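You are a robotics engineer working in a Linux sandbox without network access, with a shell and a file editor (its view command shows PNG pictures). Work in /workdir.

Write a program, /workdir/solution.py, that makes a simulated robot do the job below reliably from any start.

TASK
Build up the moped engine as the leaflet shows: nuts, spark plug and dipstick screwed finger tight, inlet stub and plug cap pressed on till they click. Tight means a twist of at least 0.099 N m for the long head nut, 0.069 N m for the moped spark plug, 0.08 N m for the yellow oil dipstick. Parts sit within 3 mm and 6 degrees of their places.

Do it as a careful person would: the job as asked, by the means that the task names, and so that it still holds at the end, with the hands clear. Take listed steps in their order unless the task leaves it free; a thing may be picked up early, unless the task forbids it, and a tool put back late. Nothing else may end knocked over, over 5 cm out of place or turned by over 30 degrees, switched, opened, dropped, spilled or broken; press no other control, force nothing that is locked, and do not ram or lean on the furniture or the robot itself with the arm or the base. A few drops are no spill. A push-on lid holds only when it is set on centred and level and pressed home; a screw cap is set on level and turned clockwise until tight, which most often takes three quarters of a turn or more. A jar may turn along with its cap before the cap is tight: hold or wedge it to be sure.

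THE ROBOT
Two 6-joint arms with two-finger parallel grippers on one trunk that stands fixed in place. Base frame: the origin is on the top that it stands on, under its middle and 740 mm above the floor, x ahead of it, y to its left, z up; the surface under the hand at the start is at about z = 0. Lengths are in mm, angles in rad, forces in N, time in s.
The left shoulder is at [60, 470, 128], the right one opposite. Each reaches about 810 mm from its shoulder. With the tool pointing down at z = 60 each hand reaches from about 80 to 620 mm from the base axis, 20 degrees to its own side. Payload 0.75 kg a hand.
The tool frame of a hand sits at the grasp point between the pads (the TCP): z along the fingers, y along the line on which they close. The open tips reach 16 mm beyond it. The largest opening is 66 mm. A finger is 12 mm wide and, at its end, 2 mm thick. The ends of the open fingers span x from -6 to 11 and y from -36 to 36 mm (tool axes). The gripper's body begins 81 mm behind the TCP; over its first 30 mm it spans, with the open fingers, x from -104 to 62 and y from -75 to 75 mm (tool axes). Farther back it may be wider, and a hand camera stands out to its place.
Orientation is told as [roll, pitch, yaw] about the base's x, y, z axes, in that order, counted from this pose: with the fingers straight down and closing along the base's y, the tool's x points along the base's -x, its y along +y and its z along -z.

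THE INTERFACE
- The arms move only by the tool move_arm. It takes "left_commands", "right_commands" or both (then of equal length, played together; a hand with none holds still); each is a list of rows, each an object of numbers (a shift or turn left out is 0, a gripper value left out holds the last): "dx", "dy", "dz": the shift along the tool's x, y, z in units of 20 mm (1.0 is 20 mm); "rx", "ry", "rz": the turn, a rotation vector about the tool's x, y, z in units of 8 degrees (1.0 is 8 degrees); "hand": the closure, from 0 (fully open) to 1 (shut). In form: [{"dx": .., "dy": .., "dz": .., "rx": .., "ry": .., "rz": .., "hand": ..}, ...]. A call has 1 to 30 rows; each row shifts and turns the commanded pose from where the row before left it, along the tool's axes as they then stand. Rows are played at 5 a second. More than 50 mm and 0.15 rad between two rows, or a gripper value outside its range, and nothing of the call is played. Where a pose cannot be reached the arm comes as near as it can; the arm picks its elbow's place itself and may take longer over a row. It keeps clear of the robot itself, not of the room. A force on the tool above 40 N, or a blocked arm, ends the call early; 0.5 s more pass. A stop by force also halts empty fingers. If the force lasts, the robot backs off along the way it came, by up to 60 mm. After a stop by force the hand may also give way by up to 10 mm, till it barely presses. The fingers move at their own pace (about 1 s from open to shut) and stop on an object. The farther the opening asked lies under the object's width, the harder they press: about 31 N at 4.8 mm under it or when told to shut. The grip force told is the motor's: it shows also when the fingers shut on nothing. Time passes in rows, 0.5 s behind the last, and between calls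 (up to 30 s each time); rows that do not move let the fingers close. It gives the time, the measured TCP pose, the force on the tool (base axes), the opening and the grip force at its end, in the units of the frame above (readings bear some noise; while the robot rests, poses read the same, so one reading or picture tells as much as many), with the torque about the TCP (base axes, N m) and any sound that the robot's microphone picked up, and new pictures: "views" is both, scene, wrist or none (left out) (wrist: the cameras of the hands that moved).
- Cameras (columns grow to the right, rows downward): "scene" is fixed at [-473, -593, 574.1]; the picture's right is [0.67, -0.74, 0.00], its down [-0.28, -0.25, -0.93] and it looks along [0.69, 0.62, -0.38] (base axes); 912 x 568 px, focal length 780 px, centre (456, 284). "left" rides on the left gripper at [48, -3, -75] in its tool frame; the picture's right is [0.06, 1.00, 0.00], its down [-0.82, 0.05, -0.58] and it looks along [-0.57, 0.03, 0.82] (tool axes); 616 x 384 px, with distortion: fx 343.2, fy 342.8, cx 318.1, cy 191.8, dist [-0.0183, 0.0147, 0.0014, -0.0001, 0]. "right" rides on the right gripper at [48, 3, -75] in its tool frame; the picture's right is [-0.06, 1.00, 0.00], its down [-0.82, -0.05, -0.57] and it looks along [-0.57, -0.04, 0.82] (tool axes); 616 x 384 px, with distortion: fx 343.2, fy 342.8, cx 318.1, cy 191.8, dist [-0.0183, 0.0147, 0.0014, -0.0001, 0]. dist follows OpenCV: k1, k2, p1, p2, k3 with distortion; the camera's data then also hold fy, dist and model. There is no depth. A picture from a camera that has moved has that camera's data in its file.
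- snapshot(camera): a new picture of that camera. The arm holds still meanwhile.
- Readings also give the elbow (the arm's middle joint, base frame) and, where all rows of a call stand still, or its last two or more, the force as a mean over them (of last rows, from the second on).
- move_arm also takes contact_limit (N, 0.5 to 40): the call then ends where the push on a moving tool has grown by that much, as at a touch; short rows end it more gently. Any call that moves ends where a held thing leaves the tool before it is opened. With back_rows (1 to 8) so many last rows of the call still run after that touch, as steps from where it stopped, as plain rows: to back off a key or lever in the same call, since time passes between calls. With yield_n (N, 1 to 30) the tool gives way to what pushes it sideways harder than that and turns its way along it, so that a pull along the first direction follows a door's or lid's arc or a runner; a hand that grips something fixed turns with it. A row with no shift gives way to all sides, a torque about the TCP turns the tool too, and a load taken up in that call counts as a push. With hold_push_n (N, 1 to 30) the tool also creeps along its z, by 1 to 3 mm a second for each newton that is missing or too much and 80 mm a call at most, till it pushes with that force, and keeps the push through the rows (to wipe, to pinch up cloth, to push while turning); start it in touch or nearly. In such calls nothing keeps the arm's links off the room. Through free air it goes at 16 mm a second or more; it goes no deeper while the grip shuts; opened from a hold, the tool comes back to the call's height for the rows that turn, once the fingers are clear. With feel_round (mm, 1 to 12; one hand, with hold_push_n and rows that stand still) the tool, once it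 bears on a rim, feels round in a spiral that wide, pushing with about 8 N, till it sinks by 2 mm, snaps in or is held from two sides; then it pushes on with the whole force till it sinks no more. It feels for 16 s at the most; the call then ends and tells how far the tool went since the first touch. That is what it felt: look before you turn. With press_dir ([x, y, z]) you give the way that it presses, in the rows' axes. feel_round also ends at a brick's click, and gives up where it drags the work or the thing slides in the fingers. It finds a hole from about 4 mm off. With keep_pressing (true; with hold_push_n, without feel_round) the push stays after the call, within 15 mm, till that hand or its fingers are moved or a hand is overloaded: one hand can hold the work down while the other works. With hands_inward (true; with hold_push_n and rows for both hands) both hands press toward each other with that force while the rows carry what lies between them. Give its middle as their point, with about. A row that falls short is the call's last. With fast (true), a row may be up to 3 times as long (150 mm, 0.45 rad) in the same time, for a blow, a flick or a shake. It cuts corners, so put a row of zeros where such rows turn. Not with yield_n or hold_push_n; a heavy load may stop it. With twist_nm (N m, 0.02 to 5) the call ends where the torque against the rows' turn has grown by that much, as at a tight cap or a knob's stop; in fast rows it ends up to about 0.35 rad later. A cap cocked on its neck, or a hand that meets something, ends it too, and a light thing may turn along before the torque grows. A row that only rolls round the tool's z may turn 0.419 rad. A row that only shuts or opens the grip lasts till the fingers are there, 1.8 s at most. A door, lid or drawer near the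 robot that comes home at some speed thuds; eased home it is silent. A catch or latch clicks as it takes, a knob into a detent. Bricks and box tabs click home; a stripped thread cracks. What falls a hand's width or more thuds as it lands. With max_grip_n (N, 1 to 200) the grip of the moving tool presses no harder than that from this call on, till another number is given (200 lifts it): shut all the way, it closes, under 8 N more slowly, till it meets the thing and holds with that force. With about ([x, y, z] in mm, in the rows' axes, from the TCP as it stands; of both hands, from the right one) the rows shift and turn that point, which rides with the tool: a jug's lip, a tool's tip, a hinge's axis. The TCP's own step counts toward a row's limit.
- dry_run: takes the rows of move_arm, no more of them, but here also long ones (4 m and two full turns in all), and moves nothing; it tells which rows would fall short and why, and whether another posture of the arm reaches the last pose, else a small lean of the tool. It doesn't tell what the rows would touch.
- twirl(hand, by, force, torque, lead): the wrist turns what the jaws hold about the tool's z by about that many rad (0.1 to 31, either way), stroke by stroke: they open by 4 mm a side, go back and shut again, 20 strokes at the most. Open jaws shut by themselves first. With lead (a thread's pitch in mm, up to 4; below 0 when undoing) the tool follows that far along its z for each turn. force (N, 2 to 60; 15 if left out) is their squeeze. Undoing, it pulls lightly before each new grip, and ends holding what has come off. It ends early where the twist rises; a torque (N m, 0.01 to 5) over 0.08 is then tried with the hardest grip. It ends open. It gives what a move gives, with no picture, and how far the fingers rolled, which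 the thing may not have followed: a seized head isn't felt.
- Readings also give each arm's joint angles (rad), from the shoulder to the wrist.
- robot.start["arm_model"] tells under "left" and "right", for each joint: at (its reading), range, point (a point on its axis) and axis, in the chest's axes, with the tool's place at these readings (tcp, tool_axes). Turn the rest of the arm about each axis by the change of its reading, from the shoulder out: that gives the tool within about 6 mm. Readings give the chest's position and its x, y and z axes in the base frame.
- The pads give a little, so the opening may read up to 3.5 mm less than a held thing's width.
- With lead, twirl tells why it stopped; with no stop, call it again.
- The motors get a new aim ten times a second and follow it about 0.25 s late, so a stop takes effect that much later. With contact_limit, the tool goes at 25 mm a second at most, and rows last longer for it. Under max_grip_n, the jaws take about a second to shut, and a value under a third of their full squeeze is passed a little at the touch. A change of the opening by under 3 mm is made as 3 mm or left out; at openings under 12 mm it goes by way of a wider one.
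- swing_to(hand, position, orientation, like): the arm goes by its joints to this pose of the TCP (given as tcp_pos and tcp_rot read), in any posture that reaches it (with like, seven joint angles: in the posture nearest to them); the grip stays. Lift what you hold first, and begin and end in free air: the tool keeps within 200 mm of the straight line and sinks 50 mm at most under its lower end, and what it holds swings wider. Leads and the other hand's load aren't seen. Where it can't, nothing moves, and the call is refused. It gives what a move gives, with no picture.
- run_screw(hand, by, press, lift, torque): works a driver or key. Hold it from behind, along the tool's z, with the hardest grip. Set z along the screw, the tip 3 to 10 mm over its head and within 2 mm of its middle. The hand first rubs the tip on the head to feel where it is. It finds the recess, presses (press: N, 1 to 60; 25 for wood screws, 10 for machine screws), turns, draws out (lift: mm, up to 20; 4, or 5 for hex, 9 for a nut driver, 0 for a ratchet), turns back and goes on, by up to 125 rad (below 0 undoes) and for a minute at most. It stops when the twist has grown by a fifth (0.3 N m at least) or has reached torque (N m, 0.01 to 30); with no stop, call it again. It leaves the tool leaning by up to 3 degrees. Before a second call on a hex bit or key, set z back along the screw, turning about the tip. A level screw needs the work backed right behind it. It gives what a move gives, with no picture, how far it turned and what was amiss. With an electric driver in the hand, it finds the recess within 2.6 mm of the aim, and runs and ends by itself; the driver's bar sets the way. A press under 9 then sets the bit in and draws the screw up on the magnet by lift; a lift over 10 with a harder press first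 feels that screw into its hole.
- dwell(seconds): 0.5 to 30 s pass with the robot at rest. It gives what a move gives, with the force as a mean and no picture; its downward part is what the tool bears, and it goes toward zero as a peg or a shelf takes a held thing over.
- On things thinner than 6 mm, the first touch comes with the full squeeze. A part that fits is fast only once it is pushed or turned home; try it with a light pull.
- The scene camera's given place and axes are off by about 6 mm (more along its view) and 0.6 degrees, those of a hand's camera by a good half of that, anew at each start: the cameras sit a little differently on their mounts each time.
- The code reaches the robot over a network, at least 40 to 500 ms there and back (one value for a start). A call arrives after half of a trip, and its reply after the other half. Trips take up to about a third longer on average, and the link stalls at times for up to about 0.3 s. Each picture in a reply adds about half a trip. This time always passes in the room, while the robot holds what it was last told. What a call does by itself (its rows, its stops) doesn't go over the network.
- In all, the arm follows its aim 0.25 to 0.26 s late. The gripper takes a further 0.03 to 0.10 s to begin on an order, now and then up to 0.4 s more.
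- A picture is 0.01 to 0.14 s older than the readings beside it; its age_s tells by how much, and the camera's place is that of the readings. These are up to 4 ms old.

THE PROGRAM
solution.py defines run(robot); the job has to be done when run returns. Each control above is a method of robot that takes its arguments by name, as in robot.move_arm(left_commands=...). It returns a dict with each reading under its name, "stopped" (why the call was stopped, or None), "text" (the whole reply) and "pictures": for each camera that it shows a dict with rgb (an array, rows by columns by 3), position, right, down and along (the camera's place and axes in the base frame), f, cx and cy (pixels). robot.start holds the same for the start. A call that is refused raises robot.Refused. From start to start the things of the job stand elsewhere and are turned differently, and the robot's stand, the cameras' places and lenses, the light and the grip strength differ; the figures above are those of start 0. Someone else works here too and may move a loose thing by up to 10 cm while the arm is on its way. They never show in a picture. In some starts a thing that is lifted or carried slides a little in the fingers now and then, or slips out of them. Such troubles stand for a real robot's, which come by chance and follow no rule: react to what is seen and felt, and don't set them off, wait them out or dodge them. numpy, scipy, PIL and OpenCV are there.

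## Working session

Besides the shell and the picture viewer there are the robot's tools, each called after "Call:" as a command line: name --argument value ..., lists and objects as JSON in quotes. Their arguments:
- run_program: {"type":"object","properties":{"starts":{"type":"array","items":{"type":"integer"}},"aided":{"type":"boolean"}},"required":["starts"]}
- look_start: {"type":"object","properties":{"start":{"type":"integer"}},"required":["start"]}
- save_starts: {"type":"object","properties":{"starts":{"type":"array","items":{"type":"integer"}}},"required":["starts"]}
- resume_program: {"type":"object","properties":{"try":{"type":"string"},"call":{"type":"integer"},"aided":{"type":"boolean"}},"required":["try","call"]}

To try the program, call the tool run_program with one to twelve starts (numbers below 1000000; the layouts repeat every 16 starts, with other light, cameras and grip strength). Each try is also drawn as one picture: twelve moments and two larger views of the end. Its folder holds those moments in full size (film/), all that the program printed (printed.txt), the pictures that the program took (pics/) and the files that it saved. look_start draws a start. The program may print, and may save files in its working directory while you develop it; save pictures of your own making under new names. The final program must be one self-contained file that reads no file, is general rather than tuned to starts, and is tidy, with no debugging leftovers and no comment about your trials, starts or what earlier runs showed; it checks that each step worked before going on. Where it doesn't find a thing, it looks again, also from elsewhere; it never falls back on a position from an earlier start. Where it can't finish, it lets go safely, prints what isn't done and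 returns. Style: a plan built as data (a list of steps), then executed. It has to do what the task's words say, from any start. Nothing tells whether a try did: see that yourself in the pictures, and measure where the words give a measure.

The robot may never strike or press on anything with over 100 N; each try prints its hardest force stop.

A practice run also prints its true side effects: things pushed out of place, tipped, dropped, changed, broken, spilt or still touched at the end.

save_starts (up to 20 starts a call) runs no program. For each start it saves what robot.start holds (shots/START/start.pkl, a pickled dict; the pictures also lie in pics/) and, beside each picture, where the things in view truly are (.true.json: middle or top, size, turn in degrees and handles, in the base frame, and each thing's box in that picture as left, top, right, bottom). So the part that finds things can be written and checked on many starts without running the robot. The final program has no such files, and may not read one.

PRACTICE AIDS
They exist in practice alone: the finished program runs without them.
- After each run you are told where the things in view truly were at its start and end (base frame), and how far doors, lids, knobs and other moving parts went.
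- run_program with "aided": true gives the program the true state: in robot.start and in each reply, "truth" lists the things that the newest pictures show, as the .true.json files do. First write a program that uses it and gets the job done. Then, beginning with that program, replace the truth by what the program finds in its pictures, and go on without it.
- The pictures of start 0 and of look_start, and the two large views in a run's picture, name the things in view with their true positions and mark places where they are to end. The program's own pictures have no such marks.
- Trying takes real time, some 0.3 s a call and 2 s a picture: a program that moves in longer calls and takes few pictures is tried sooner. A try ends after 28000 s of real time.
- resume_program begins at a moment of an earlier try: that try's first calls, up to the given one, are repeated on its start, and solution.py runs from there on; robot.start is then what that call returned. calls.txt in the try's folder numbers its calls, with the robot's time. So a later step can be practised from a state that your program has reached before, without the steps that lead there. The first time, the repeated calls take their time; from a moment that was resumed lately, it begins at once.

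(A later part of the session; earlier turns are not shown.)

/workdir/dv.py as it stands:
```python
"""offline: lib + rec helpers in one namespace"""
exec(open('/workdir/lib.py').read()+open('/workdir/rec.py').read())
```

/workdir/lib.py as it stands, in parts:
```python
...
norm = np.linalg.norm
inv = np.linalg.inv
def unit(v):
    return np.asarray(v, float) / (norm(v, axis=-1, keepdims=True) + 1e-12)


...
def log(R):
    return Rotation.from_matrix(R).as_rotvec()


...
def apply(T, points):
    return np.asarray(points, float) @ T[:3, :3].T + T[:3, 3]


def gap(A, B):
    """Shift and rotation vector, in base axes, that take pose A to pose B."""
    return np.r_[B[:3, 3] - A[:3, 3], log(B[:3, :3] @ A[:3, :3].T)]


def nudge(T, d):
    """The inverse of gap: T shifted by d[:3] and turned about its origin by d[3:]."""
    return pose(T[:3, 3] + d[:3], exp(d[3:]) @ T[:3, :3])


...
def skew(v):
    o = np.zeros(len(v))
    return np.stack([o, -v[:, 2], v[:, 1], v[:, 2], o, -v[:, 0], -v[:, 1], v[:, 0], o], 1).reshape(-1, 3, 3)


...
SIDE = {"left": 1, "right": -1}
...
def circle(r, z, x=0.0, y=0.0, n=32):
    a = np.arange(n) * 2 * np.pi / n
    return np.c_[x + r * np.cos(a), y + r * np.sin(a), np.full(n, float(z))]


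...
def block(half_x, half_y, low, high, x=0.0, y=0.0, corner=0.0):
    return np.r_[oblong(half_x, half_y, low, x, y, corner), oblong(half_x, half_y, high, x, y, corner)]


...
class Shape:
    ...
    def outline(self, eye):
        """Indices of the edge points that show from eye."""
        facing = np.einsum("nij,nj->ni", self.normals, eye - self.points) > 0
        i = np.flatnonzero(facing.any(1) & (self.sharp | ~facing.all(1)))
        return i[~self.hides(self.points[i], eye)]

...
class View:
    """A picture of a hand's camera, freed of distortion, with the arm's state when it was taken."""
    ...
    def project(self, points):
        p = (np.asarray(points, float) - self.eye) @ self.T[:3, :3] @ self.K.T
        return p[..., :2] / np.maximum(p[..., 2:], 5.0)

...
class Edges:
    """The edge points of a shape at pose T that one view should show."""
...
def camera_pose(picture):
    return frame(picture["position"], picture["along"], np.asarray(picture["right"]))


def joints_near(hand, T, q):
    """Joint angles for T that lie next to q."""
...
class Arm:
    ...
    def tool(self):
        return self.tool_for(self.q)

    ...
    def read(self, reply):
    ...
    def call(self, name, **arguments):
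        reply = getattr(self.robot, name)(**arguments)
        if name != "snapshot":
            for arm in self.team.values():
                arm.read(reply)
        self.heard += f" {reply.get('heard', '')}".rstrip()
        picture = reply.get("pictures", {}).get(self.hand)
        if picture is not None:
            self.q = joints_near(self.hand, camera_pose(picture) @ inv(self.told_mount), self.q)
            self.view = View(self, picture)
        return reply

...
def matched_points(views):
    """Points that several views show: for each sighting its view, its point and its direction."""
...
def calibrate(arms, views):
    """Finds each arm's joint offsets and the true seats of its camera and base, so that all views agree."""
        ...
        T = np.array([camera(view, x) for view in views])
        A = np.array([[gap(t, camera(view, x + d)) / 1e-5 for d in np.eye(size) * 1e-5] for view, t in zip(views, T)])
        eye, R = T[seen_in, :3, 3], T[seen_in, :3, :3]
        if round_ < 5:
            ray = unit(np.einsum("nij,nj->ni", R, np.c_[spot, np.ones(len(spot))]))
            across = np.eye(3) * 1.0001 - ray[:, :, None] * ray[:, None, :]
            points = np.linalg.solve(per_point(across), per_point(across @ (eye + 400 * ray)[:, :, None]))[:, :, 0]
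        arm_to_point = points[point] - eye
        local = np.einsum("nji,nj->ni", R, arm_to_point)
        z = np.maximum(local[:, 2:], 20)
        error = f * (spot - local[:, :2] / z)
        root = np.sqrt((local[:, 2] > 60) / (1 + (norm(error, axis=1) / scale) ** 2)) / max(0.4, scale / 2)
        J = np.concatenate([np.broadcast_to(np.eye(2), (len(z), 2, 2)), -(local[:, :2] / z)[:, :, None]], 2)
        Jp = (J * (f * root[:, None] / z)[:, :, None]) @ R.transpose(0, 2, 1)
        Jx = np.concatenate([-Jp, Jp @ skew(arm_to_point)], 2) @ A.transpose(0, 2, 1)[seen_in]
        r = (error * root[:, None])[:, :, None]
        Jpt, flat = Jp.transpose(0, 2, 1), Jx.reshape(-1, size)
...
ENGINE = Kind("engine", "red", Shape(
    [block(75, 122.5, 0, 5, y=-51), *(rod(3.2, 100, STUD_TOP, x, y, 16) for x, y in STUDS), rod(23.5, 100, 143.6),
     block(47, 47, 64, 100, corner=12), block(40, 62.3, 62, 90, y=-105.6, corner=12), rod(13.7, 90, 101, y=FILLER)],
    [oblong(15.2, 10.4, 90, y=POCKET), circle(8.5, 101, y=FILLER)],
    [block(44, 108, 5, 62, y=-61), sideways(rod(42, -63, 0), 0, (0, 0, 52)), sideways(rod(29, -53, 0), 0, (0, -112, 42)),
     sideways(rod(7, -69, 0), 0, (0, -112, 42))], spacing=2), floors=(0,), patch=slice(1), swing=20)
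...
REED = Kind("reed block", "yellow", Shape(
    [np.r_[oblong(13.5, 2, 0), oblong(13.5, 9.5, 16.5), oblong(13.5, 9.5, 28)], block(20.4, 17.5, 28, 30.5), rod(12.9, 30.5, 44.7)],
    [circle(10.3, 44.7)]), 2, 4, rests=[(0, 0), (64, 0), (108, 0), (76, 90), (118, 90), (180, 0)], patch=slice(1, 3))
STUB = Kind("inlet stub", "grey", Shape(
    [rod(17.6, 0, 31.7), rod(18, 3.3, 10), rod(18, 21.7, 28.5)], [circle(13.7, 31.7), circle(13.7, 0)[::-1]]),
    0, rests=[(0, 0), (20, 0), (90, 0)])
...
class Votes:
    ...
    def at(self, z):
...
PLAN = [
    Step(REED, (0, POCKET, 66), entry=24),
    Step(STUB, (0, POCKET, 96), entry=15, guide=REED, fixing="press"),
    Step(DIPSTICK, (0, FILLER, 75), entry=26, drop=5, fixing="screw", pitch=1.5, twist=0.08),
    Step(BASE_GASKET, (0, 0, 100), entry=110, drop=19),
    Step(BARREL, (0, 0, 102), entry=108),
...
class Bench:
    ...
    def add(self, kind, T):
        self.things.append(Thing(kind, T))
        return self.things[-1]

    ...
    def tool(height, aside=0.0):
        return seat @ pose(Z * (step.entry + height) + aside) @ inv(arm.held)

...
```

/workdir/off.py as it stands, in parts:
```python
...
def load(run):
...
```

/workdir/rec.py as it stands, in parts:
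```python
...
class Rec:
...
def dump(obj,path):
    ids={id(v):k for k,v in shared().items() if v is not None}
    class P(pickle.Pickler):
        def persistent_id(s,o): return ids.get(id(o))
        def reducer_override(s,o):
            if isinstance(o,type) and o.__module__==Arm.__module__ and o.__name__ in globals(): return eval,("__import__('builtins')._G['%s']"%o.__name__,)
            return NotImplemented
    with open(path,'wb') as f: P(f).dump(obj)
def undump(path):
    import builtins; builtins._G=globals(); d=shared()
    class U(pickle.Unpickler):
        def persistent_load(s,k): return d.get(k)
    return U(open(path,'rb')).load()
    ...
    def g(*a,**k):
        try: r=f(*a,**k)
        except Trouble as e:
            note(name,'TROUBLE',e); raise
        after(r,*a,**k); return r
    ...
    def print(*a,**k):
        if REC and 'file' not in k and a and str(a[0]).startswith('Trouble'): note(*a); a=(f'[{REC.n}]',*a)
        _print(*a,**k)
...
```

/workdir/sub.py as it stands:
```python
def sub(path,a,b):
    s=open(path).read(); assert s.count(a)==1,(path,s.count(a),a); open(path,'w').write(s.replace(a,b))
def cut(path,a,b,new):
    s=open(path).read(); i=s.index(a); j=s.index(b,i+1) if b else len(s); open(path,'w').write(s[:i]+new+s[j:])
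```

View /tmp/m.png

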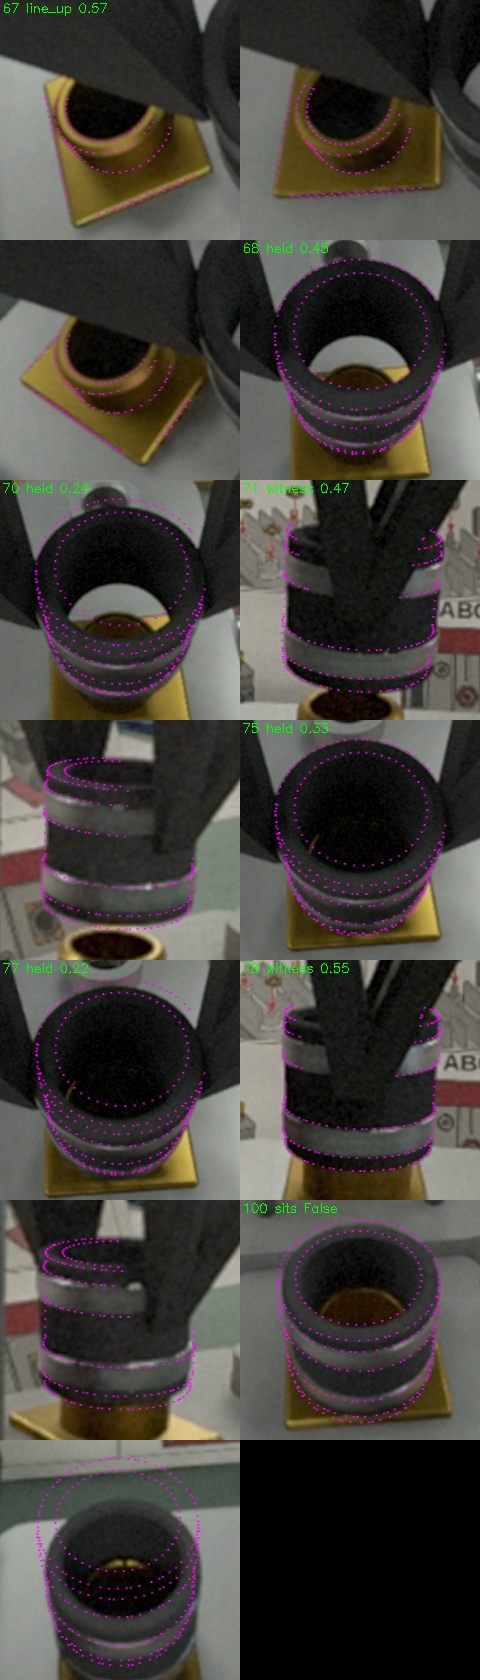

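```bash
cd /workdir && cat off.py | head -50; ls runs/032_start1/pics | head -8; ls runs/032_start1/pics | wc -l; cat runs/032_start1/pics/$(ls runs/032_start1/pics | grep json | sed -n 10p); python3 - <<'EOF'
import pickle
f=open('/workdir/runs/032_start1/log.pkl','rb')
while True:
    try: n,name,kw,r=pickle.load(f)
    except EOFError: break
    if 67<=n<=79: print(n,r['clock'],r['right_tcp_pos'],r['right_tcp_rot'],r['right_joint angles'])
EOF
```

```text
"""offline: rebuild Views from a run's log"""
import pickle, numpy as np, cv2
from lib import *
import lib
np.set_printoptions(suppress=True,linewidth=200,precision=2)
class Fake:
    def __init__(s,start): s.start=start
def load(run):
    log=pickle.load(open(f'/workdir/runs/{run}/log.pkl','rb')); cal=pickle.load(open(f'/workdir/runs/{run}/cal.pkl','rb'))
    r=Fake(log[0][2]); arms={}
    for h in SIDE:
        a=arms[h]=Arm(r,h,arms); a.offsets,a.mount,a.told_mount=cal[h][:3]; a.base=cal[h][3] if len(cal[h])>3 else np.eye(4)
    V={}
    for i,(n,kw,rep) in enumerate(log[1:],1):
        for h,p in rep.get('pictures',{}).items():
            if h in arms:
                a=arms[h]; a.read(rep); a.q=joints_near(h,camera_pose(p)@inv(a.told_mount),a.q); V[i]=View(a,p)
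    return V,log
def tri(obs):
    """obs: (view,u,v) in rot180 raw picture coords"""
    A=np.zeros((3,3));b=np.zeros(3)
    for v,x,y in obs:
        d=v.rays([615-x,383-y]); M=np.eye(3)-np.outer(d,d); A+=M; b+=M@v.eye
    P=np.linalg.solve(A,b)
    return P,max(norm(v.project(P)-[615-x,383-y]) for v,x,y in obs)
def draw(items,views,out='/tmp/m.png',cols=3,size=600,pad=1.25,screens=(),both=False,rot=True,half=None):
    """items: list of (shape,T); crop round first"""
    tiles=[]
    for v in views:
        uv=v.project(apply(items[0][1],items[0][0].corners)); lo,hi=np.clip(uv.min(0),0,v.size),np.clip(uv.max(0),0,v.size)
        c=(lo+hi)/2; h=half or max((hi-lo).max()/2*pad,20); s=size/2/h
        M=np.array([[s,0,size/2-s*c[0]],[0,s,size/2-s*c[1]]])
        im=cv2.warpAffine(v.rgb,M,(size,size),flags=cv2.INTER_CUBIC); im=(255*(im/255.)**0.7).astype(np.uint8)
        if both: tiles.append(im[::-1,::-1].copy() if rot else im.copy())
        for k,(sh,T) in enumerate(items):
            e=Edges(sh,T,v,screens)
            for p in e.uv@M[:,:2].T+M[:,2]:
                cv2.circle(im,(int(p[0]*16),int(p[1]*16)),8,[(255,0,255),(0,255,255),(255,255,0)][k%3],-1,cv2.LINE_AA,4)
        tiles.append(im[::-1,::-1].copy() if rot else im)
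    while len(tiles)%cols: tiles.append(tiles[0]*0)
    cv2.imwrite(out,np.vstack([np.hstack(tiles[i:i+cols]) for i in range(0,len(tiles),cols)])[:,:,::-1])
def merit(shape,T,views):
    a=b=0
    for v in views:
        e=Edges(shape,T,v)
        if len(e.uv)==0: continue
        g=e.profile(np.zeros(1))[:,0]; a+=(e.pixels*np.log1p(g/1.5)).sum(); b+=e.pixels.sum()
    return a/b
def tune(make,P,sets,spread,rounds=2,span=1.5,fixed=()):
    """sets: list of [T,views]"""
000_left.json
000_left.png
000_right.json
000_right.png
000_scene.json
000_scene.png
003_left.json
003_left.png
398
{"position": [128.5, 146.1, 336.8], "right": [0.8812, 0.4723, 0.0214], "down": [0.4514, -0.8539, 0.2589], "along": [0.1406, -0.2186, -0.9656], "f": 343.2, "cx": 318.1, "cy": 191.8, "fy": 342.8, "dist": [-0.0183, 0.0147, 0.0014, -0.0001, 0], "model": "radial", "age_s": 0.025}67 215.4 [262.9, 4.1, 161.5] [0.016, -0.073, -0.976] [1.194, 0.616, 0.0, 0.88, -0.07, 1.674, 2.161]
68 218.4 [302.0, 14.9, 156.5] [0.054, -0.058, -1.606] [1.134, 0.778, 0.0, 0.604, -0.073, 1.789, 2.723]
69 223.2 [302.4, 14.7, 156.6] [0.054, -0.058, -1.606] [1.134, 0.78, 0.0, 0.6, -0.073, 1.791, 2.723]
70 225.6 [302.4, 14.9, 156.7] [0.054, -0.058, -1.607] [1.134, 0.782, 0.0, 0.6, -0.073, 1.791, 2.723]
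71 230.4 [302.8, 15.0, 156.6] [0.054, -0.058, -1.607] [1.133, 0.782, 0.0, 0.599, -0.075, 1.791, 2.723]
72 231.7 [303.2, 16.6, 150.4] [0.035, -0.075, -1.611] [1.129, 0.827, 0.0, 0.534, -0.065, 1.834, 2.724]
73 232.8 [304.4, 18.7, 150.0] [0.039, -0.068, -1.611] [1.129, 0.836, 0.0, 0.518, -0.065, 1.833, 2.723]
74 233.9 [304.2, 17.7, 149.5] [0.037, -0.073, -1.611] [1.129, 0.834, 0.0, 0.524, -0.065, 1.834, 2.723]
75 235.9 [303.5, 17.5, 141.0] [0.038, -0.07, -1.604] [1.131, 0.812, 0.0, 0.595, -0.065, 1.782, 2.721]
76 240.7 [303.7, 17.3, 141.1] [0.038, -0.072, -1.604] [1.131, 0.812, 0.0, 0.595, -0.065, 1.784, 2.721]
77 243.5 [303.7, 17.2, 141.2] [0.038, -0.072, -1.604] [1.131, 0.812, 0.0, 0.595, -0.065, 1.784, 2.721]
78 248.9 [303.7, 17.1, 141.4] [0.038, -0.072, -1.604] [1.131, 0.81, 0.0, 0.597, -0.065, 1.784, 2.719]
79 250.4 [303.1, 17.8, 132.0] [0.033, -0.066, -1.602] [1.129, 0.799, 0.0, 0.649, -0.058, 1.74, 2.721]
```

```bash
cd /workdir && cat > an30.py <<'EOF'
"""an30.py RUN LAST: per-view camera errors under the survey calibration and after BA over all views"""
from dv import *
import json,glob,sys
from PIL import Image
run='runs/'+sys.argv[1]; last=int(sys.argv[2])
b=undump(run+'/ck/29.pkl')
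f=open(run+'/log.pkl','rb'); V=[]
while True:
    try: n,name,kw,r=pickle.load(f)
    except EOFError: break
    if n>last: break
    if name!='snapshot':
        for a in b.arms.values(): a.read(r)
    for h,a in b.arms.items():
        p=f'{run}/pics/{n:03d}_{h}.json'
        if os.path.exists(p):
            pic=json.load(open(p)); pic['rgb']=np.array(Image.open(p[:-4]+'png').convert('RGB'))
            a.q=joints_near(h,camera_pose(pic)@inv(a.told_mount),a.q); v=View(a,pic); v.n=n; v.age=pic.get('age_s')
            if a.width<60 and n>29:  # blank out the load
                cv2.fillConvexPoly(v.free,cv2.convexHull(v.project(apply(v.tool,block(25,25,-25,55))).astype(np.int32)),0)
            V.append(v)
cache=f'/tmp/mp_{sys.argv[1]}_{last}.pkl'
if os.path.exists(cache): M=pickle.load(open(cache,'rb'))
else: M=matched_points(V); pickle.dump(M,open(cache,'wb'))
seen,pt,spot=M
def free_ba(T0,iters=14):
    """all cameras free with weak priors; returns poses"""
    T=T0.copy(); n=pt.max()+1; f=343.; m=len(T)
    def pp(v):
        t=np.zeros((n,)+v.shape[1:]); np.add.at(t,pt,v); return t
    for k,scale in enumerate((8,6,4,3,2,1.5,1,.8,.6,.6,.6,.6)):
        eye,R=T[seen,:3,3],T[seen,:3,:3]
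        if k<2:
            ray=unit(np.einsum('nij,nj->ni',R,np.c_[spot,np.ones(len(spot))])); ac=np.eye(3)*1.0001-ray[:,:,None]*ray[:,None,:]
            P=np.linalg.solve(pp(ac),pp(ac@(eye+400*ray)[:,:,None]))[:,:,0]
        d=P[pt]-eye; loc=np.einsum('nji,nj->ni',R,d); z=np.maximum(loc[:,2:],20); err=f*(spot-loc[:,:2]/z)
        root=np.sqrt((loc[:,2]>60)/(1+(norm(err,axis=1)/scale)**2)**2)/max(.4,scale/2)
        J=np.concatenate([np.broadcast_to(np.eye(2),(len(z),2,2)),-(loc[:,:2]/z)[:,:,None]],2)
        Jp=(J*(f*root[:,None]/z)[:,:,None])@R.transpose(0,2,1); Jc=np.concatenate([-Jp,Jp@skew(d)],2); r=(err*root[:,None])[:,:,None]
        Vv=inv(pp(Jp.transpose(0,2,1)@Jp)+1e-5*np.eye(3)); g=pp(Jp.transpose(0,2,1)@r)
        from scipy.sparse import bsr_matrix,coo_matrix
        Wb=Jp.transpose(0,2,1)@Jc
        rows=(pt[:,None,None]*3+np.arange(3)[None,:,None]+np.zeros((1,1,6),int)).ravel(); cols=(seen[:,None,None]*6+np.arange(6)[None,None,:]+np.zeros((1,3,1),int)).ravel()
        W=coo_matrix((Wb.ravel(),(rows,cols)),shape=(3*n,6*m)).tocsr(); VW=coo_matrix(((Vv[pt]@Wb).ravel(),(rows,cols)),shape=(3*n,6*m)).tocsr()
        U=np.zeros((m,6,6)); np.add.at(U,seen,Jc.transpose(0,2,1)@Jc); gc=np.zeros((m,6)); np.add.at(gc,seen,(Jc.transpose(0,2,1)@r)[:,:,0])
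        import scipy.linalg as sl
        pr=np.tile([1.0]*3+[.003]*3,m)**-2.
        pr=pr*np.repeat([1 if v.n<=29 else 0.1 for v in V],6)
        x=np.concatenate([gap(a,c) for a,c in zip(T0,T)])
        S=sl.block_diag(*U)-(W.T@VW).toarray()+np.diag(pr)
        st=np.linalg.solve(S,gc.ravel()-VW.T@g.ravel()-pr*x)
        P+=(Vv@g)[:,:,0]-(VW@st).reshape(n,3); T=np.array([nudge(t,s) for t,s in zip(T,st.reshape(m,6))])
    return T,np.bincount(seen[norm(err,axis=1)<1],minlength=m)
T0=np.array([v.T for v in V]); T1,cnt=free_ba(T0)
def errs(A,B):
    p=np.array([0,0,130.]); return np.array([apply(c,p)-apply(a,p) for a,c in zip(A,B)])
e0=errs(T0,T1)
lib_mp=matched_points; matched_points=lambda v:M
calibrate(b.arms,V)
T2=np.array([v.T for v in V]); T3,_=free_ba(T2); e1=errs(T2,T3)
if len(sys.argv)>3:
  for v,a,c,k in zip(V,e0,e1,cnt): print(v.n,v.arm.hand[0],v.tool[:3,3].round(),'q5 %.1f'%v.q[5],'w',v.width,k,a.round(1),c.round(1))
for h in SIDE:
    for nm,sel in (('survey',lambda v:v.n<=29),('later',lambda v:v.n>29)):
        i=[k for k,v in enumerate(V) if v.arm.hand==h and sel(v) and cnt[k]>40]
        print(h,nm,len(i),'rms',np.sqrt((e0[i]**2).mean(0)).round(2),'after',np.sqrt((e1[i]**2).mean(0)).round(2))
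pickle.dump([(v.n,v.arm.hand,v.q,v.width,t3,k) for v,t3,k in zip(V,T3,cnt)]+[{h:(a.offsets,a.mount,a.base,a.told_mount) for h,a in b.arms.items()}],open(f'/tmp/free_{sys.argv[1]}.pkl','wb'))
EOF
time OMP_NUM_THREADS=2 python3 an30.py 032_start1 100 v
```

```text
3 l [241. 489. 261.] q5 0.0 w 66.0 5 [0.2 0.  0.1] [0.1 0.  0.1]
4 l [327. 360. 273.] q5 0.3 w 66.0 357 [-0.1 -0.  -0. ] [-0.2  0.1  0.2]
6 l [377. 309. 271.] q5 0.7 w 66.0 216 [ 0.  -0.2  0.1] [-0.  -0.2  0.3]
7 l [250. 312. 269.] q5 -0.6 w 66.0 119 [ 0.1 -0.5 -0.4] [ 0.1 -0.5 -0.3]
9 l [145. 331. 250.] q5 -0.2 w 66.0 39 [-0.5  0.4  0.1] [-0.5  0.4  0.2]
10 l [136. 209. 254.] q5 -1.1 w 66.0 16 [ 0.5 -0.  -0.3] [ 0.5 -0.1 -0.3]
12 l [148. 138. 247.] q5 -0.2 w 66.0 21 [-0.4  0.1  0.3] [-0.4  0.1  0.2]
13 l [255. 139. 274.] q5 -1.0 w 66.0 172 [ 0.1 -0.1 -0. ] [-0.  -0.2  0.2]
15 l [353. 162. 274.] q5 -0.2 w 66.0 280 [-0.2 -0.1  0.2] [-0.3 -0.2  0.4]
16 l [256. 108. 287.] q5 -1.5 w 66.0 269 [0.3 0.3 0.2] [-0.1  0.2  0.6]
18 l [302. 211. 277.] q5 -1.8 w 66.0 135 [-0.1 -0.3 -0. ] [-0.2 -0.3  0.2]
19 l [350. 261. 272.] q5 0.7 w 66.0 275 [-0.1  0.  -0. ] [-0.2  0.   0.2]
22 r [ 249. -315.  250.] q5 0.5 w 66.0 0 [0. 0. 0.] [0. 0. 0.]
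24 r [ 422. -290.  232.] q5 0.4 w 66.0 0 [0. 0. 0.] [0. 0. 0.]
25 r [ 326. -237.  261.] q5 -0.2 w 66.0 264 [ 0.2 -0.1 -0.2] [ 0.1 -0.4 -0. ]
27 r [ 376. -169.  252.] q5 -0.3 w 66.0 230 [ 0.   0.1 -0. ] [ 0.1  0.4 -0.4]
28 r [ 345. -130.  261.] q5 0.4 w 66.0 223 [ 0.2  0.3 -0.2] [ 0.6  0.2 -0.8]
29 r [ 244. -108.  273.] q5 1.0 w 66.0 116 [ 0.2 -0.2 -0. ] [ 1.1 -0.1 -0.9]
31 r [ 131. -123.  247.] q5 0.2 w 66.0 0 [0. 0. 0.] [0. 0. 0.]
32 r [ 122. -159.  264.] q5 1.1 w 38.0 0 [0. 0. 0.] [0. 0. 0.]
34 r [ 131. -310.  249.] q5 0.2 w 38.0 0 [0. 0. 0.] [0. 0. 0.]
35 r [243. -88. 284.] q5 1.0 w 38.0 20 [ 1.5  0.4 -0.1] [ 1.4 -0.2 -0.2]
37 r [ 292. -188.  260.] q5 -0.7 w 25.0 50 [-0.1 -0.9  0.6] [-0.3 -0.6  0.5]
40 r [ 325. -188.  256.] q5 1.7 w 25.0 49 [-0.5  0.3  0.4] [-0.5 -0.2  0.2]
42 r [143. -75. 100.] q5 0.3 w 25.0 0 [0. 0. 0.] [0. 0. 0.]
44 r [151. -96.  98.] q5 -1.5 w 25.0 0 [0. 0. 0.] [0. 0. 0.]
47 r [ 126. -165.   60.] q5 0.6 w 25.0 3 [ 1.7 -0.6  1. ] [ 1.7 -0.6  1. ]
52 r [137. -86.  79.] q5 0.6 w 33.5 1 [-1.7  0.6 -0.9] [-1.7  0.6 -0.9]
53 r [250.  31. 157.] q5 0.0 w 33.5 0 [0. 0. 0.] [0. 0. 0.]
54 r [279. -11. 149.] q5 -1.3 w 33.5 0 [0. 0. 0.] [0. 0. 0.]
56 r [257.   3. 156.] q5 -0.6 w 33.5 0 [ 0. -0. -0.] [ 0. -0. -0.]
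57 r [293.  31. 148.] q5 -0.7 w 33.5 33 [-1.7 -0.1 -1.1] [-1.6 -0.5 -1.5]
58 l [199. 115. 145.] q5 -1.0 w 66.0 253 [-1.1  0.3 -0.4] [-1.4  0.1 -0.2]
59 l [116. 435. 311.] q5 -12.7 w 66.0 8 [-0. -0. -0.] [-0. -0. -0.]
67 r [295.  30. 131.] q5 -0.7 w 29.5 29 [ 0.8 -0.2  2.2] [ 1.2 -0.4  1.8]
73 r [ -31. -697. -101.] q5 -5.4 w 35.5 0 [-0.  0. -0.] [-0.  0. -0.]
74 r [280.  15. 165.] q5 0.7 w 35.5 89 [-0.4 -0.6  0.5] [-0.   0.1 -0.3]
75 r [-133. -463.  163.] q5 -10.7 w 35.5 0 [0. 0. 0.] [0. 0. 0.]
76 r [ 192. -245.   91.] q5 4.4 w 35.5 0 [0. 0. 0.] [0. 0. 0.]
79 r [ 177. -236.   63.] q5 -0.1 w 35.5 5 [4.1 0.4 2. ] [4.1 1.1 2.8]
85 r [ 181. -240.   66.] q5 1.2 w 48.5 11 [-4.1 -0.4 -2. ] [-4.1 -1.1 -2.8]
86 r [267.  -9. 163.] q5 1.5 w 48.5 31 [-1.   0.4  1. ] [-0.5  0.3  0.5]
87 r [256.  37. 161.] q5 -3.5 w 48.5 29 [-0.1 -0.3  0.4] [-0.3 -0.9  0.4]
89 r [255.  14. 160.] q5 2.2 w 36.0 0 [ 0. -0.  0.] [ 0. -0.  0.]
90 r [296.  24. 155.] q5 -3.6 w 36.0 63 [-0.5 -0.4  0.7] [-0.2 -1.1  0.7]
91 l [244. 236. 317.] q5 5.3 w 66.0 16 [-0.  0. -0.] [-0.  0. -0.]
92 l [198. 115. 162.] q5 -1.0 w 66.0 250 [-0.4  0.4  1.1] [-0.7  0.2  1.3]
98 r [297.  27. 139.] q5 -3.6 w 44.0 51 [-0.9  0.2 -0.1] [-0.6 -0.4 -0.1]
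99 l [ 17.  84. 241.] q5 4.5 w 66.0 19 [-0.3  0.6 -2.2] [-0.4  0.4 -2.2]
left survey 8 rms [0.15 0.25 0.19] after [0.17 0.27 0.32]
left later 2 rms [0.85 0.39 0.81] after [1.14 0.18 0.94]
right survey 4 rms [0.17 0.2  0.16] after [0.63 0.3  0.65]
right later 5 rms [0.53 0.54 0.49] after [0.37 0.57 0.42]
real	0m37.769s
user	1m7.268s
sys	0m0.545s
```

```bash
cd /workdir && python3 - <<'EOF'
from sub import sub
sub('an30.py',"f=open(run+'/log.pkl','rb'); V=[]","f=open(run+'/log.pkl','rb'); V=[]; files=[p for p in sorted(glob.glob(run+'/pics/*.json'),key=lambda p:int(os.path.basename(p).split('_')[0])) if '/000_' not in p]")
sub('an30.py',"""        p=f'{run}/pics/{n:03d}_{h}.json'
        if os.path.exists(p):
""","""        if kw.get('camera')==h or kw.get('views')=='wrist' and h+'_commands' in kw:
            p=files.pop(0); assert h in p
""")
EOF
rm /tmp/mp_032*; time OMP_NUM_THREADS=2 python3 an30.py 032_start1 100 v | tail -32
```

```text
30 r [143. -74. 100.] q5 0.3 w 66.0 0 [0. 0. 0.] [0. 0. 0.]
31 r [151. -94.  98.] q5 -1.5 w 66.0 14 [-0.3 -0.6 -0. ] [-0.2 -0.6 -0.1]
33 r [137. -81.  81.] q5 0.6 w 38.0 29 [ 0.5  0.8 -0.7] [ 0.5  0.8 -0.7]
37 r [137. -84.  78.] q5 0.6 w 25.0 30 [-0.5 -0.8  0.7] [-0.5 -0.8  0.7]
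38 r [249.  31. 156.] q5 0.0 w 25.0 0 [0. 0. 0.] [0. 0. 0.]
39 r [279. -10. 149.] q5 -1.3 w 25.0 0 [0. 0. 0.] [0. 0. 0.]
40 r [256.   3. 155.] q5 -0.6 w 25.0 11 [-0.5  0.1  0.8] [-0.1 -0.3  0.5]
41 r [293.  30. 146.] q5 -0.7 w 25.0 53 [-0.7 -0.8  0.5] [-0.3 -1.1  0.1]
42 l [198. 116. 147.] q5 -1.0 w 66.0 388 [-0.3 -0.1 -0.9] [-0.4  0.2 -0.4]
43 l [164.  33. 151.] q5 -1.7 w 66.0 258 [ 0.3  0.9 -0.3] [0.1 0.4 0.3]
49 r [294.  30. 130.] q5 -0.7 w 25.0 47 [-0.9 -0.1  0.9] [-0.4 -0.4  0.3]
54 r [298.   8. 164.] q5 -0.5 w 33.5 57 [-0.2  0.8  0.6] [0.2 0.5 0.1]
55 r [279.  15. 164.] q5 0.7 w 33.5 93 [-0.4 -0.6  0.4] [-0.2 -0.4  0.1]
56 r [ 183. -224.   91.] q5 0.1 w 33.5 0 [0. 0. 0.] [0. 0. 0.]
57 r [ 193. -243.   93.] q5 -1.9 w 33.5 14 [0.3 0.6 0. ] [0.2 0.6 0.1]
59 r [ 177. -234.   64.] q5 -0.1 w 48.0 21 [-0.1  0.  -0.3] [-0.1  0.  -0.3]
64 r [ 176. -234.   64.] q5 -0.1 w 29.5 19 [ 0.1 -0.   0.3] [ 0.1 -0.   0.3]
65 r [267.  -8. 162.] q5 1.5 w 29.5 45 [0.3 0.8 1.2] [0.2 0.8 1.3]
66 r [256.  37. 160.] q5 2.8 w 29.5 32 [-0.4 -0.2  0.6] [-0.2 -0.1  0.6]
67 r [255.  14. 159.] q5 2.2 w 29.5 0 [0. 0. 0.] [ 0.  0. -0.]
68 r [295.  24. 153.] q5 2.7 w 35.5 71 [-0.1 -0.3  0.6] [ 0.  -0.2  0.6]
69 l [212.  32. 152.] q5 -1.6 w 66.0 318 [-0.5  0.8  0.1] [-0.6  0.3  0.8]
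70 l [197. 116. 164.] q5 -1.0 w 66.0 350 [-0.2  0.1  0.4] [-0.1  0.5  1.1]
75 r [297.  27. 138.] q5 2.7 w 35.5 64 [-1.2 -0.1  0.2] [-1.   0.1  0.1]
76 l [212.  34. 137.] q5 -1.7 w 66.0 312 [-0.   0.8  0.1] [-0.2  0.4  0.6]
77 l [197. 117. 149.] q5 -1.0 w 66.0 382 [-0.3 -0.2 -1.1] [-0.4  0.2 -0.6]
99 r [295.   7. 167.] q5 -0.5 w 44.0 35 [-2.6 -3.7 -7. ] [-2.3 -4.  -7.5]
100 r [279.  27. 186.] q5 1.3 w 44.0 114 [0.7 0.9 1.6] [ 0.3 -0.2  0.4]
left survey 8 rms [0.15 0.31 0.19] after [0.2  0.33 0.29]
left later 6 rms [0.31 0.6  0.64] after [0.34 0.38 0.68]
right survey 7 rms [0.44 0.28 0.21] after [0.41 0.28 0.28]
right later 8 rms [0.67 0.63 0.86] after [0.42 0.56 0.53]
real	0m48.879s
user	1m28.869s
sys	0m0.697s
```

```bash
cd /workdir && cat > an31.py <<'EOF'
from dv import *
import json,glob,sys
from PIL import Image
def views_of(run,ck,last):
    run='runs/'+run; b=undump(f'{run}/ck/{ck}.pkl')
    f=open(run+'/log.pkl','rb'); V={}; files=[p for p in sorted(glob.glob(run+'/pics/*.json'),key=lambda p:int(os.path.basename(p).split('_')[0])) if '/000_' not in p]
    for a in b.arms.values(): a.load=None
    while True:
        try: n,name,kw,r=pickle.load(f)
        except EOFError: break
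        if n>last: break
        if name!='snapshot':
            for a in b.arms.values(): a.read(r)
        for h,a in b.arms.items():
            if kw.get('camera')==h or kw.get('views')=='wrist' and h+'_commands' in kw:
                p=files.pop(0); assert h in p
                pic=json.load(open(p)); pic['rgb']=np.array(Image.open(p[:-4]+'png').convert('RGB'))
                a.q=joints_near(h,camera_pose(pic)@inv(a.told_mount),a.q); v=V[n]=View(a,pic); v.n=n; v.age=pic.get('age_s')
    return b,V
if __name__=='__main__':
    b,V=views_of('032_start1',64,100)
    T=b.engine.T@PLAN[1].seat
    ims=[]
    for n in (54,55,99,100):
        v=V[n]; print(n,v.age,v.tool[:3,3])
        im=(255*(v.rgb/255.)**.7).astype(np.uint8)
        for sh,U in [(ENGINE.shape,b.engine.T),(REED.shape,b.engine.T@PLAN[0].seat)]+[(STUB.shape,T)]*(n>60):
            for p in Edges(sh,U,v).uv: cv2.circle(im,(int(p[0]*16),int(p[1]*16)),8,(255,0,255),-1,cv2.LINE_AA,4)
        ims.append(im[::-1,::-1])
    cv2.imwrite('/tmp/m.png',np.vstack([np.hstack(ims[:2]),np.hstack(ims[2:])])[:,:,::-1])
EOF
python3 an31.py
```

```text
54 0.046 [298.06   7.68 164.45]
55 0.03 [279.55  14.91 164.18]
99 0.014 [295.02   6.83 167.44]
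100 0.036 [279.09  26.06 186.22]
```

View /tmp/m.png

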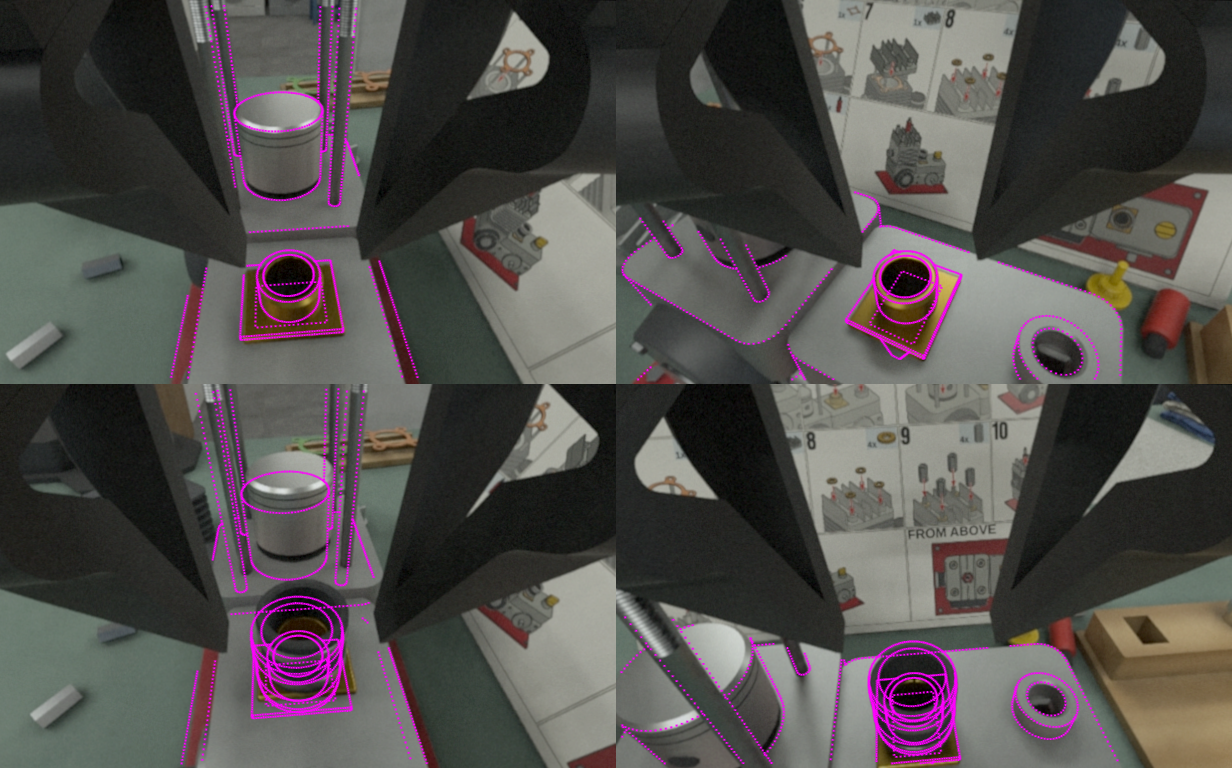

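```bash
cd /workdir && python3 - <<'EOF'
import pickle,numpy as np
f=open('/workdir/runs/032_start1/log.pkl','rb')
while True:
    try: n,name,kw,r=pickle.load(f)
    except EOFError: break
    if n in(53,54,55,98,99,100):
        print(n,r['clock'],r['right_tcp_pos'],r['right_tcp_rot'],r['right_joint angles'],r['right_ft_force'],r['right_wrist_torque'])
        if n in (54,99):
            print(np.array([list(x.values()) for x in kw['right_commands']]).round(2)); 
            if n==99: print(r['text'])
EOF
ls runs/032_start1/pics | grep json | sed -n 50,58p; for i in $(ls runs/032_start1/pics/*.json | sed -n 53,55p); do echo $i; cut -c1-170 $i; echo; done; sed -n 97,103p runs/032_start1/calls.txt | cut -c1-200
```

```text
53 176.9 [303.5, 20.2, 151.0] [-0.031, 0.035, 1.819] [1.126, 0.778, 0.0, 0.621, -0.047, 1.749, -0.702] [-3.4, -6.7, -1.6] [0.03, -0.02, 0.06]
54 178.8 [304.9, -1.7, 163.7] [-0.052, -0.202, 1.567] [1.07, 0.468, 0.0, 1.136, 0.051, 1.337, -0.499] [3.0, 4.7, 0.6] [-0.09, -0.03, 0.05]
[[ 0.21 -0.01 -0.57  0.12 -0.27  0.17  0.49]
 [ 0.27  0.03 -0.15  0.09 -0.39  0.44  0.49]
 [ 0.3   0.03 -0.2   0.09 -0.47  0.56  0.49]
 [ 0.24  0.01 -0.18  0.06 -0.39  0.5   0.49]
 [ 0.09 -0.   -0.08  0.02 -0.16  0.22  0.49]
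 [ 0.   -0.    0.    0.   -0.   -0.    0.49]]
55 182.3 [288.3, 6.0, 168.7] [-0.072, -0.292, 0.52] [1.215, 0.48, 0.0, 1.115, -0.244, 1.374, 0.731] [0.0, -0.1, 0.9] [0.0, 0.01, 0.03]
98 285.7 [303.0, 24.0, 141.8] [-0.003, 0.098, 1.789] [1.136, 0.944, 0.0, 0.34, -0.066, 1.934, -0.675] [1.4, 2.8, 0.4] [-0.03, 0.06, 0.02]
99 287.6 [302.6, -2.6, 167.0] [-0.039, -0.162, 1.56] [1.077, 0.492, 0.0, 1.08, 0.042, 1.408, -0.485] [0.6, 0.6, -1.1] [-0.07, 0.0, 0.03]
[[ 0.18 -0.1  -0.16  0.06 -0.19  0.13  0.33]
 [ 0.32  0.01 -0.5   0.13 -0.51  0.38  0.33]
 [ 0.33  0.01 -0.62  0.12 -0.62  0.52  0.33]
 [ 0.22 -0.01 -0.54  0.09 -0.52  0.49  0.33]
 [ 0.07 -0.01 -0.23  0.03 -0.22  0.22  0.33]
 [ 0.    0.    0.    0.   -0.    0.    0.33]]
clock: 287.6
left_tcp_pos: [273.3, 386.9, 292.4]
left_tcp_rot: [-0.075, -0.03, -0.037]
left_ft_force: [-1.1, 0.6, 0.7]
left_wrist_torque: [-0.01, -0.01, 0.05]
left_gripper_width: 66.1
left_gripper_force: 0.0
left_joint angles: [0.316, -0.44, 0.0, 1.785, 0.065, 1.745, 0.29]
left_elbow: [-10.1, 493.2, 425.1]
right_tcp_pos: [302.6, -2.6, 167.0]
right_tcp_rot: [-0.039, -0.162, 1.56]
right_ft_force: [0.6, 0.6, -1.1]
right_wrist_torque: [-0.07, 0.0, 0.03]
right_gripper_width: 44.0
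right_gripper_force: 0.1
right_joint angles: [1.077, 0.492, 0.0, 1.08, 0.042, 1.408, -0.485]
right_elbow: [152.2, -299.0, 364.0]
right joints allow a turn about the tool's z of: [3.491, -2.443]
chest position: [-0.0, 0.0, 128.0]
chest axes: [[1.0, 0.0, 0.0], [0.0, 1.0, 0.0], [0.0, 0.0, 1.0]]
100 292.5 [287.5, 17.4, 192.7] [-0.033, -0.33, -0.035] [1.253, 0.635, 0.0, 0.777, -0.326, 1.663, 1.251] [-2.0, -4.5, -2.0] [0.01, 0.02, 0.05]
092_left.json
098_right.json
099_left.json
101_left.json
126_right.json
127_right.json
129_left.json
131_left.json
132_left.json
runs/032_start1/pics/101_left.json
{"position": [126.2, 163.1, 184.5], "right": [0.6186, 0.7798, -0.0952], "down": [0.3249, -0.1436, 0.9348], "along": [0.7153, -0.6093, -0.3422], "f": 343.2, "cx": 318.1, "

runs/032_start1/pics/126_right.json
{"position": [296.1, -62.7, 232.9], "right": [-0.9968, 0.0759, -0.0274], "down": [0.0349, 0.7115, 0.7018], "along": [0.0728, 0.6986, -0.7118], "f": 343.2, "cx": 318.1, "c

runs/032_start1/pics/127_right.json
{"position": [218.1, 24.5, 247.9], "right": [0.1022, 0.9947, -0.0106], "down": [0.5842, -0.0514, 0.81], "along": [0.8052, -0.0891, -0.5863], "f": 343.2, "cx": 318.1, "cy"

97 284.2 s move_arm
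98 285.7 s move_arm
99 287.6 s move_arm
100 292.5 s move_arm
101 297.7 s move_arm
102 300.7 s move_arm
103 303.3 s move_arm
```

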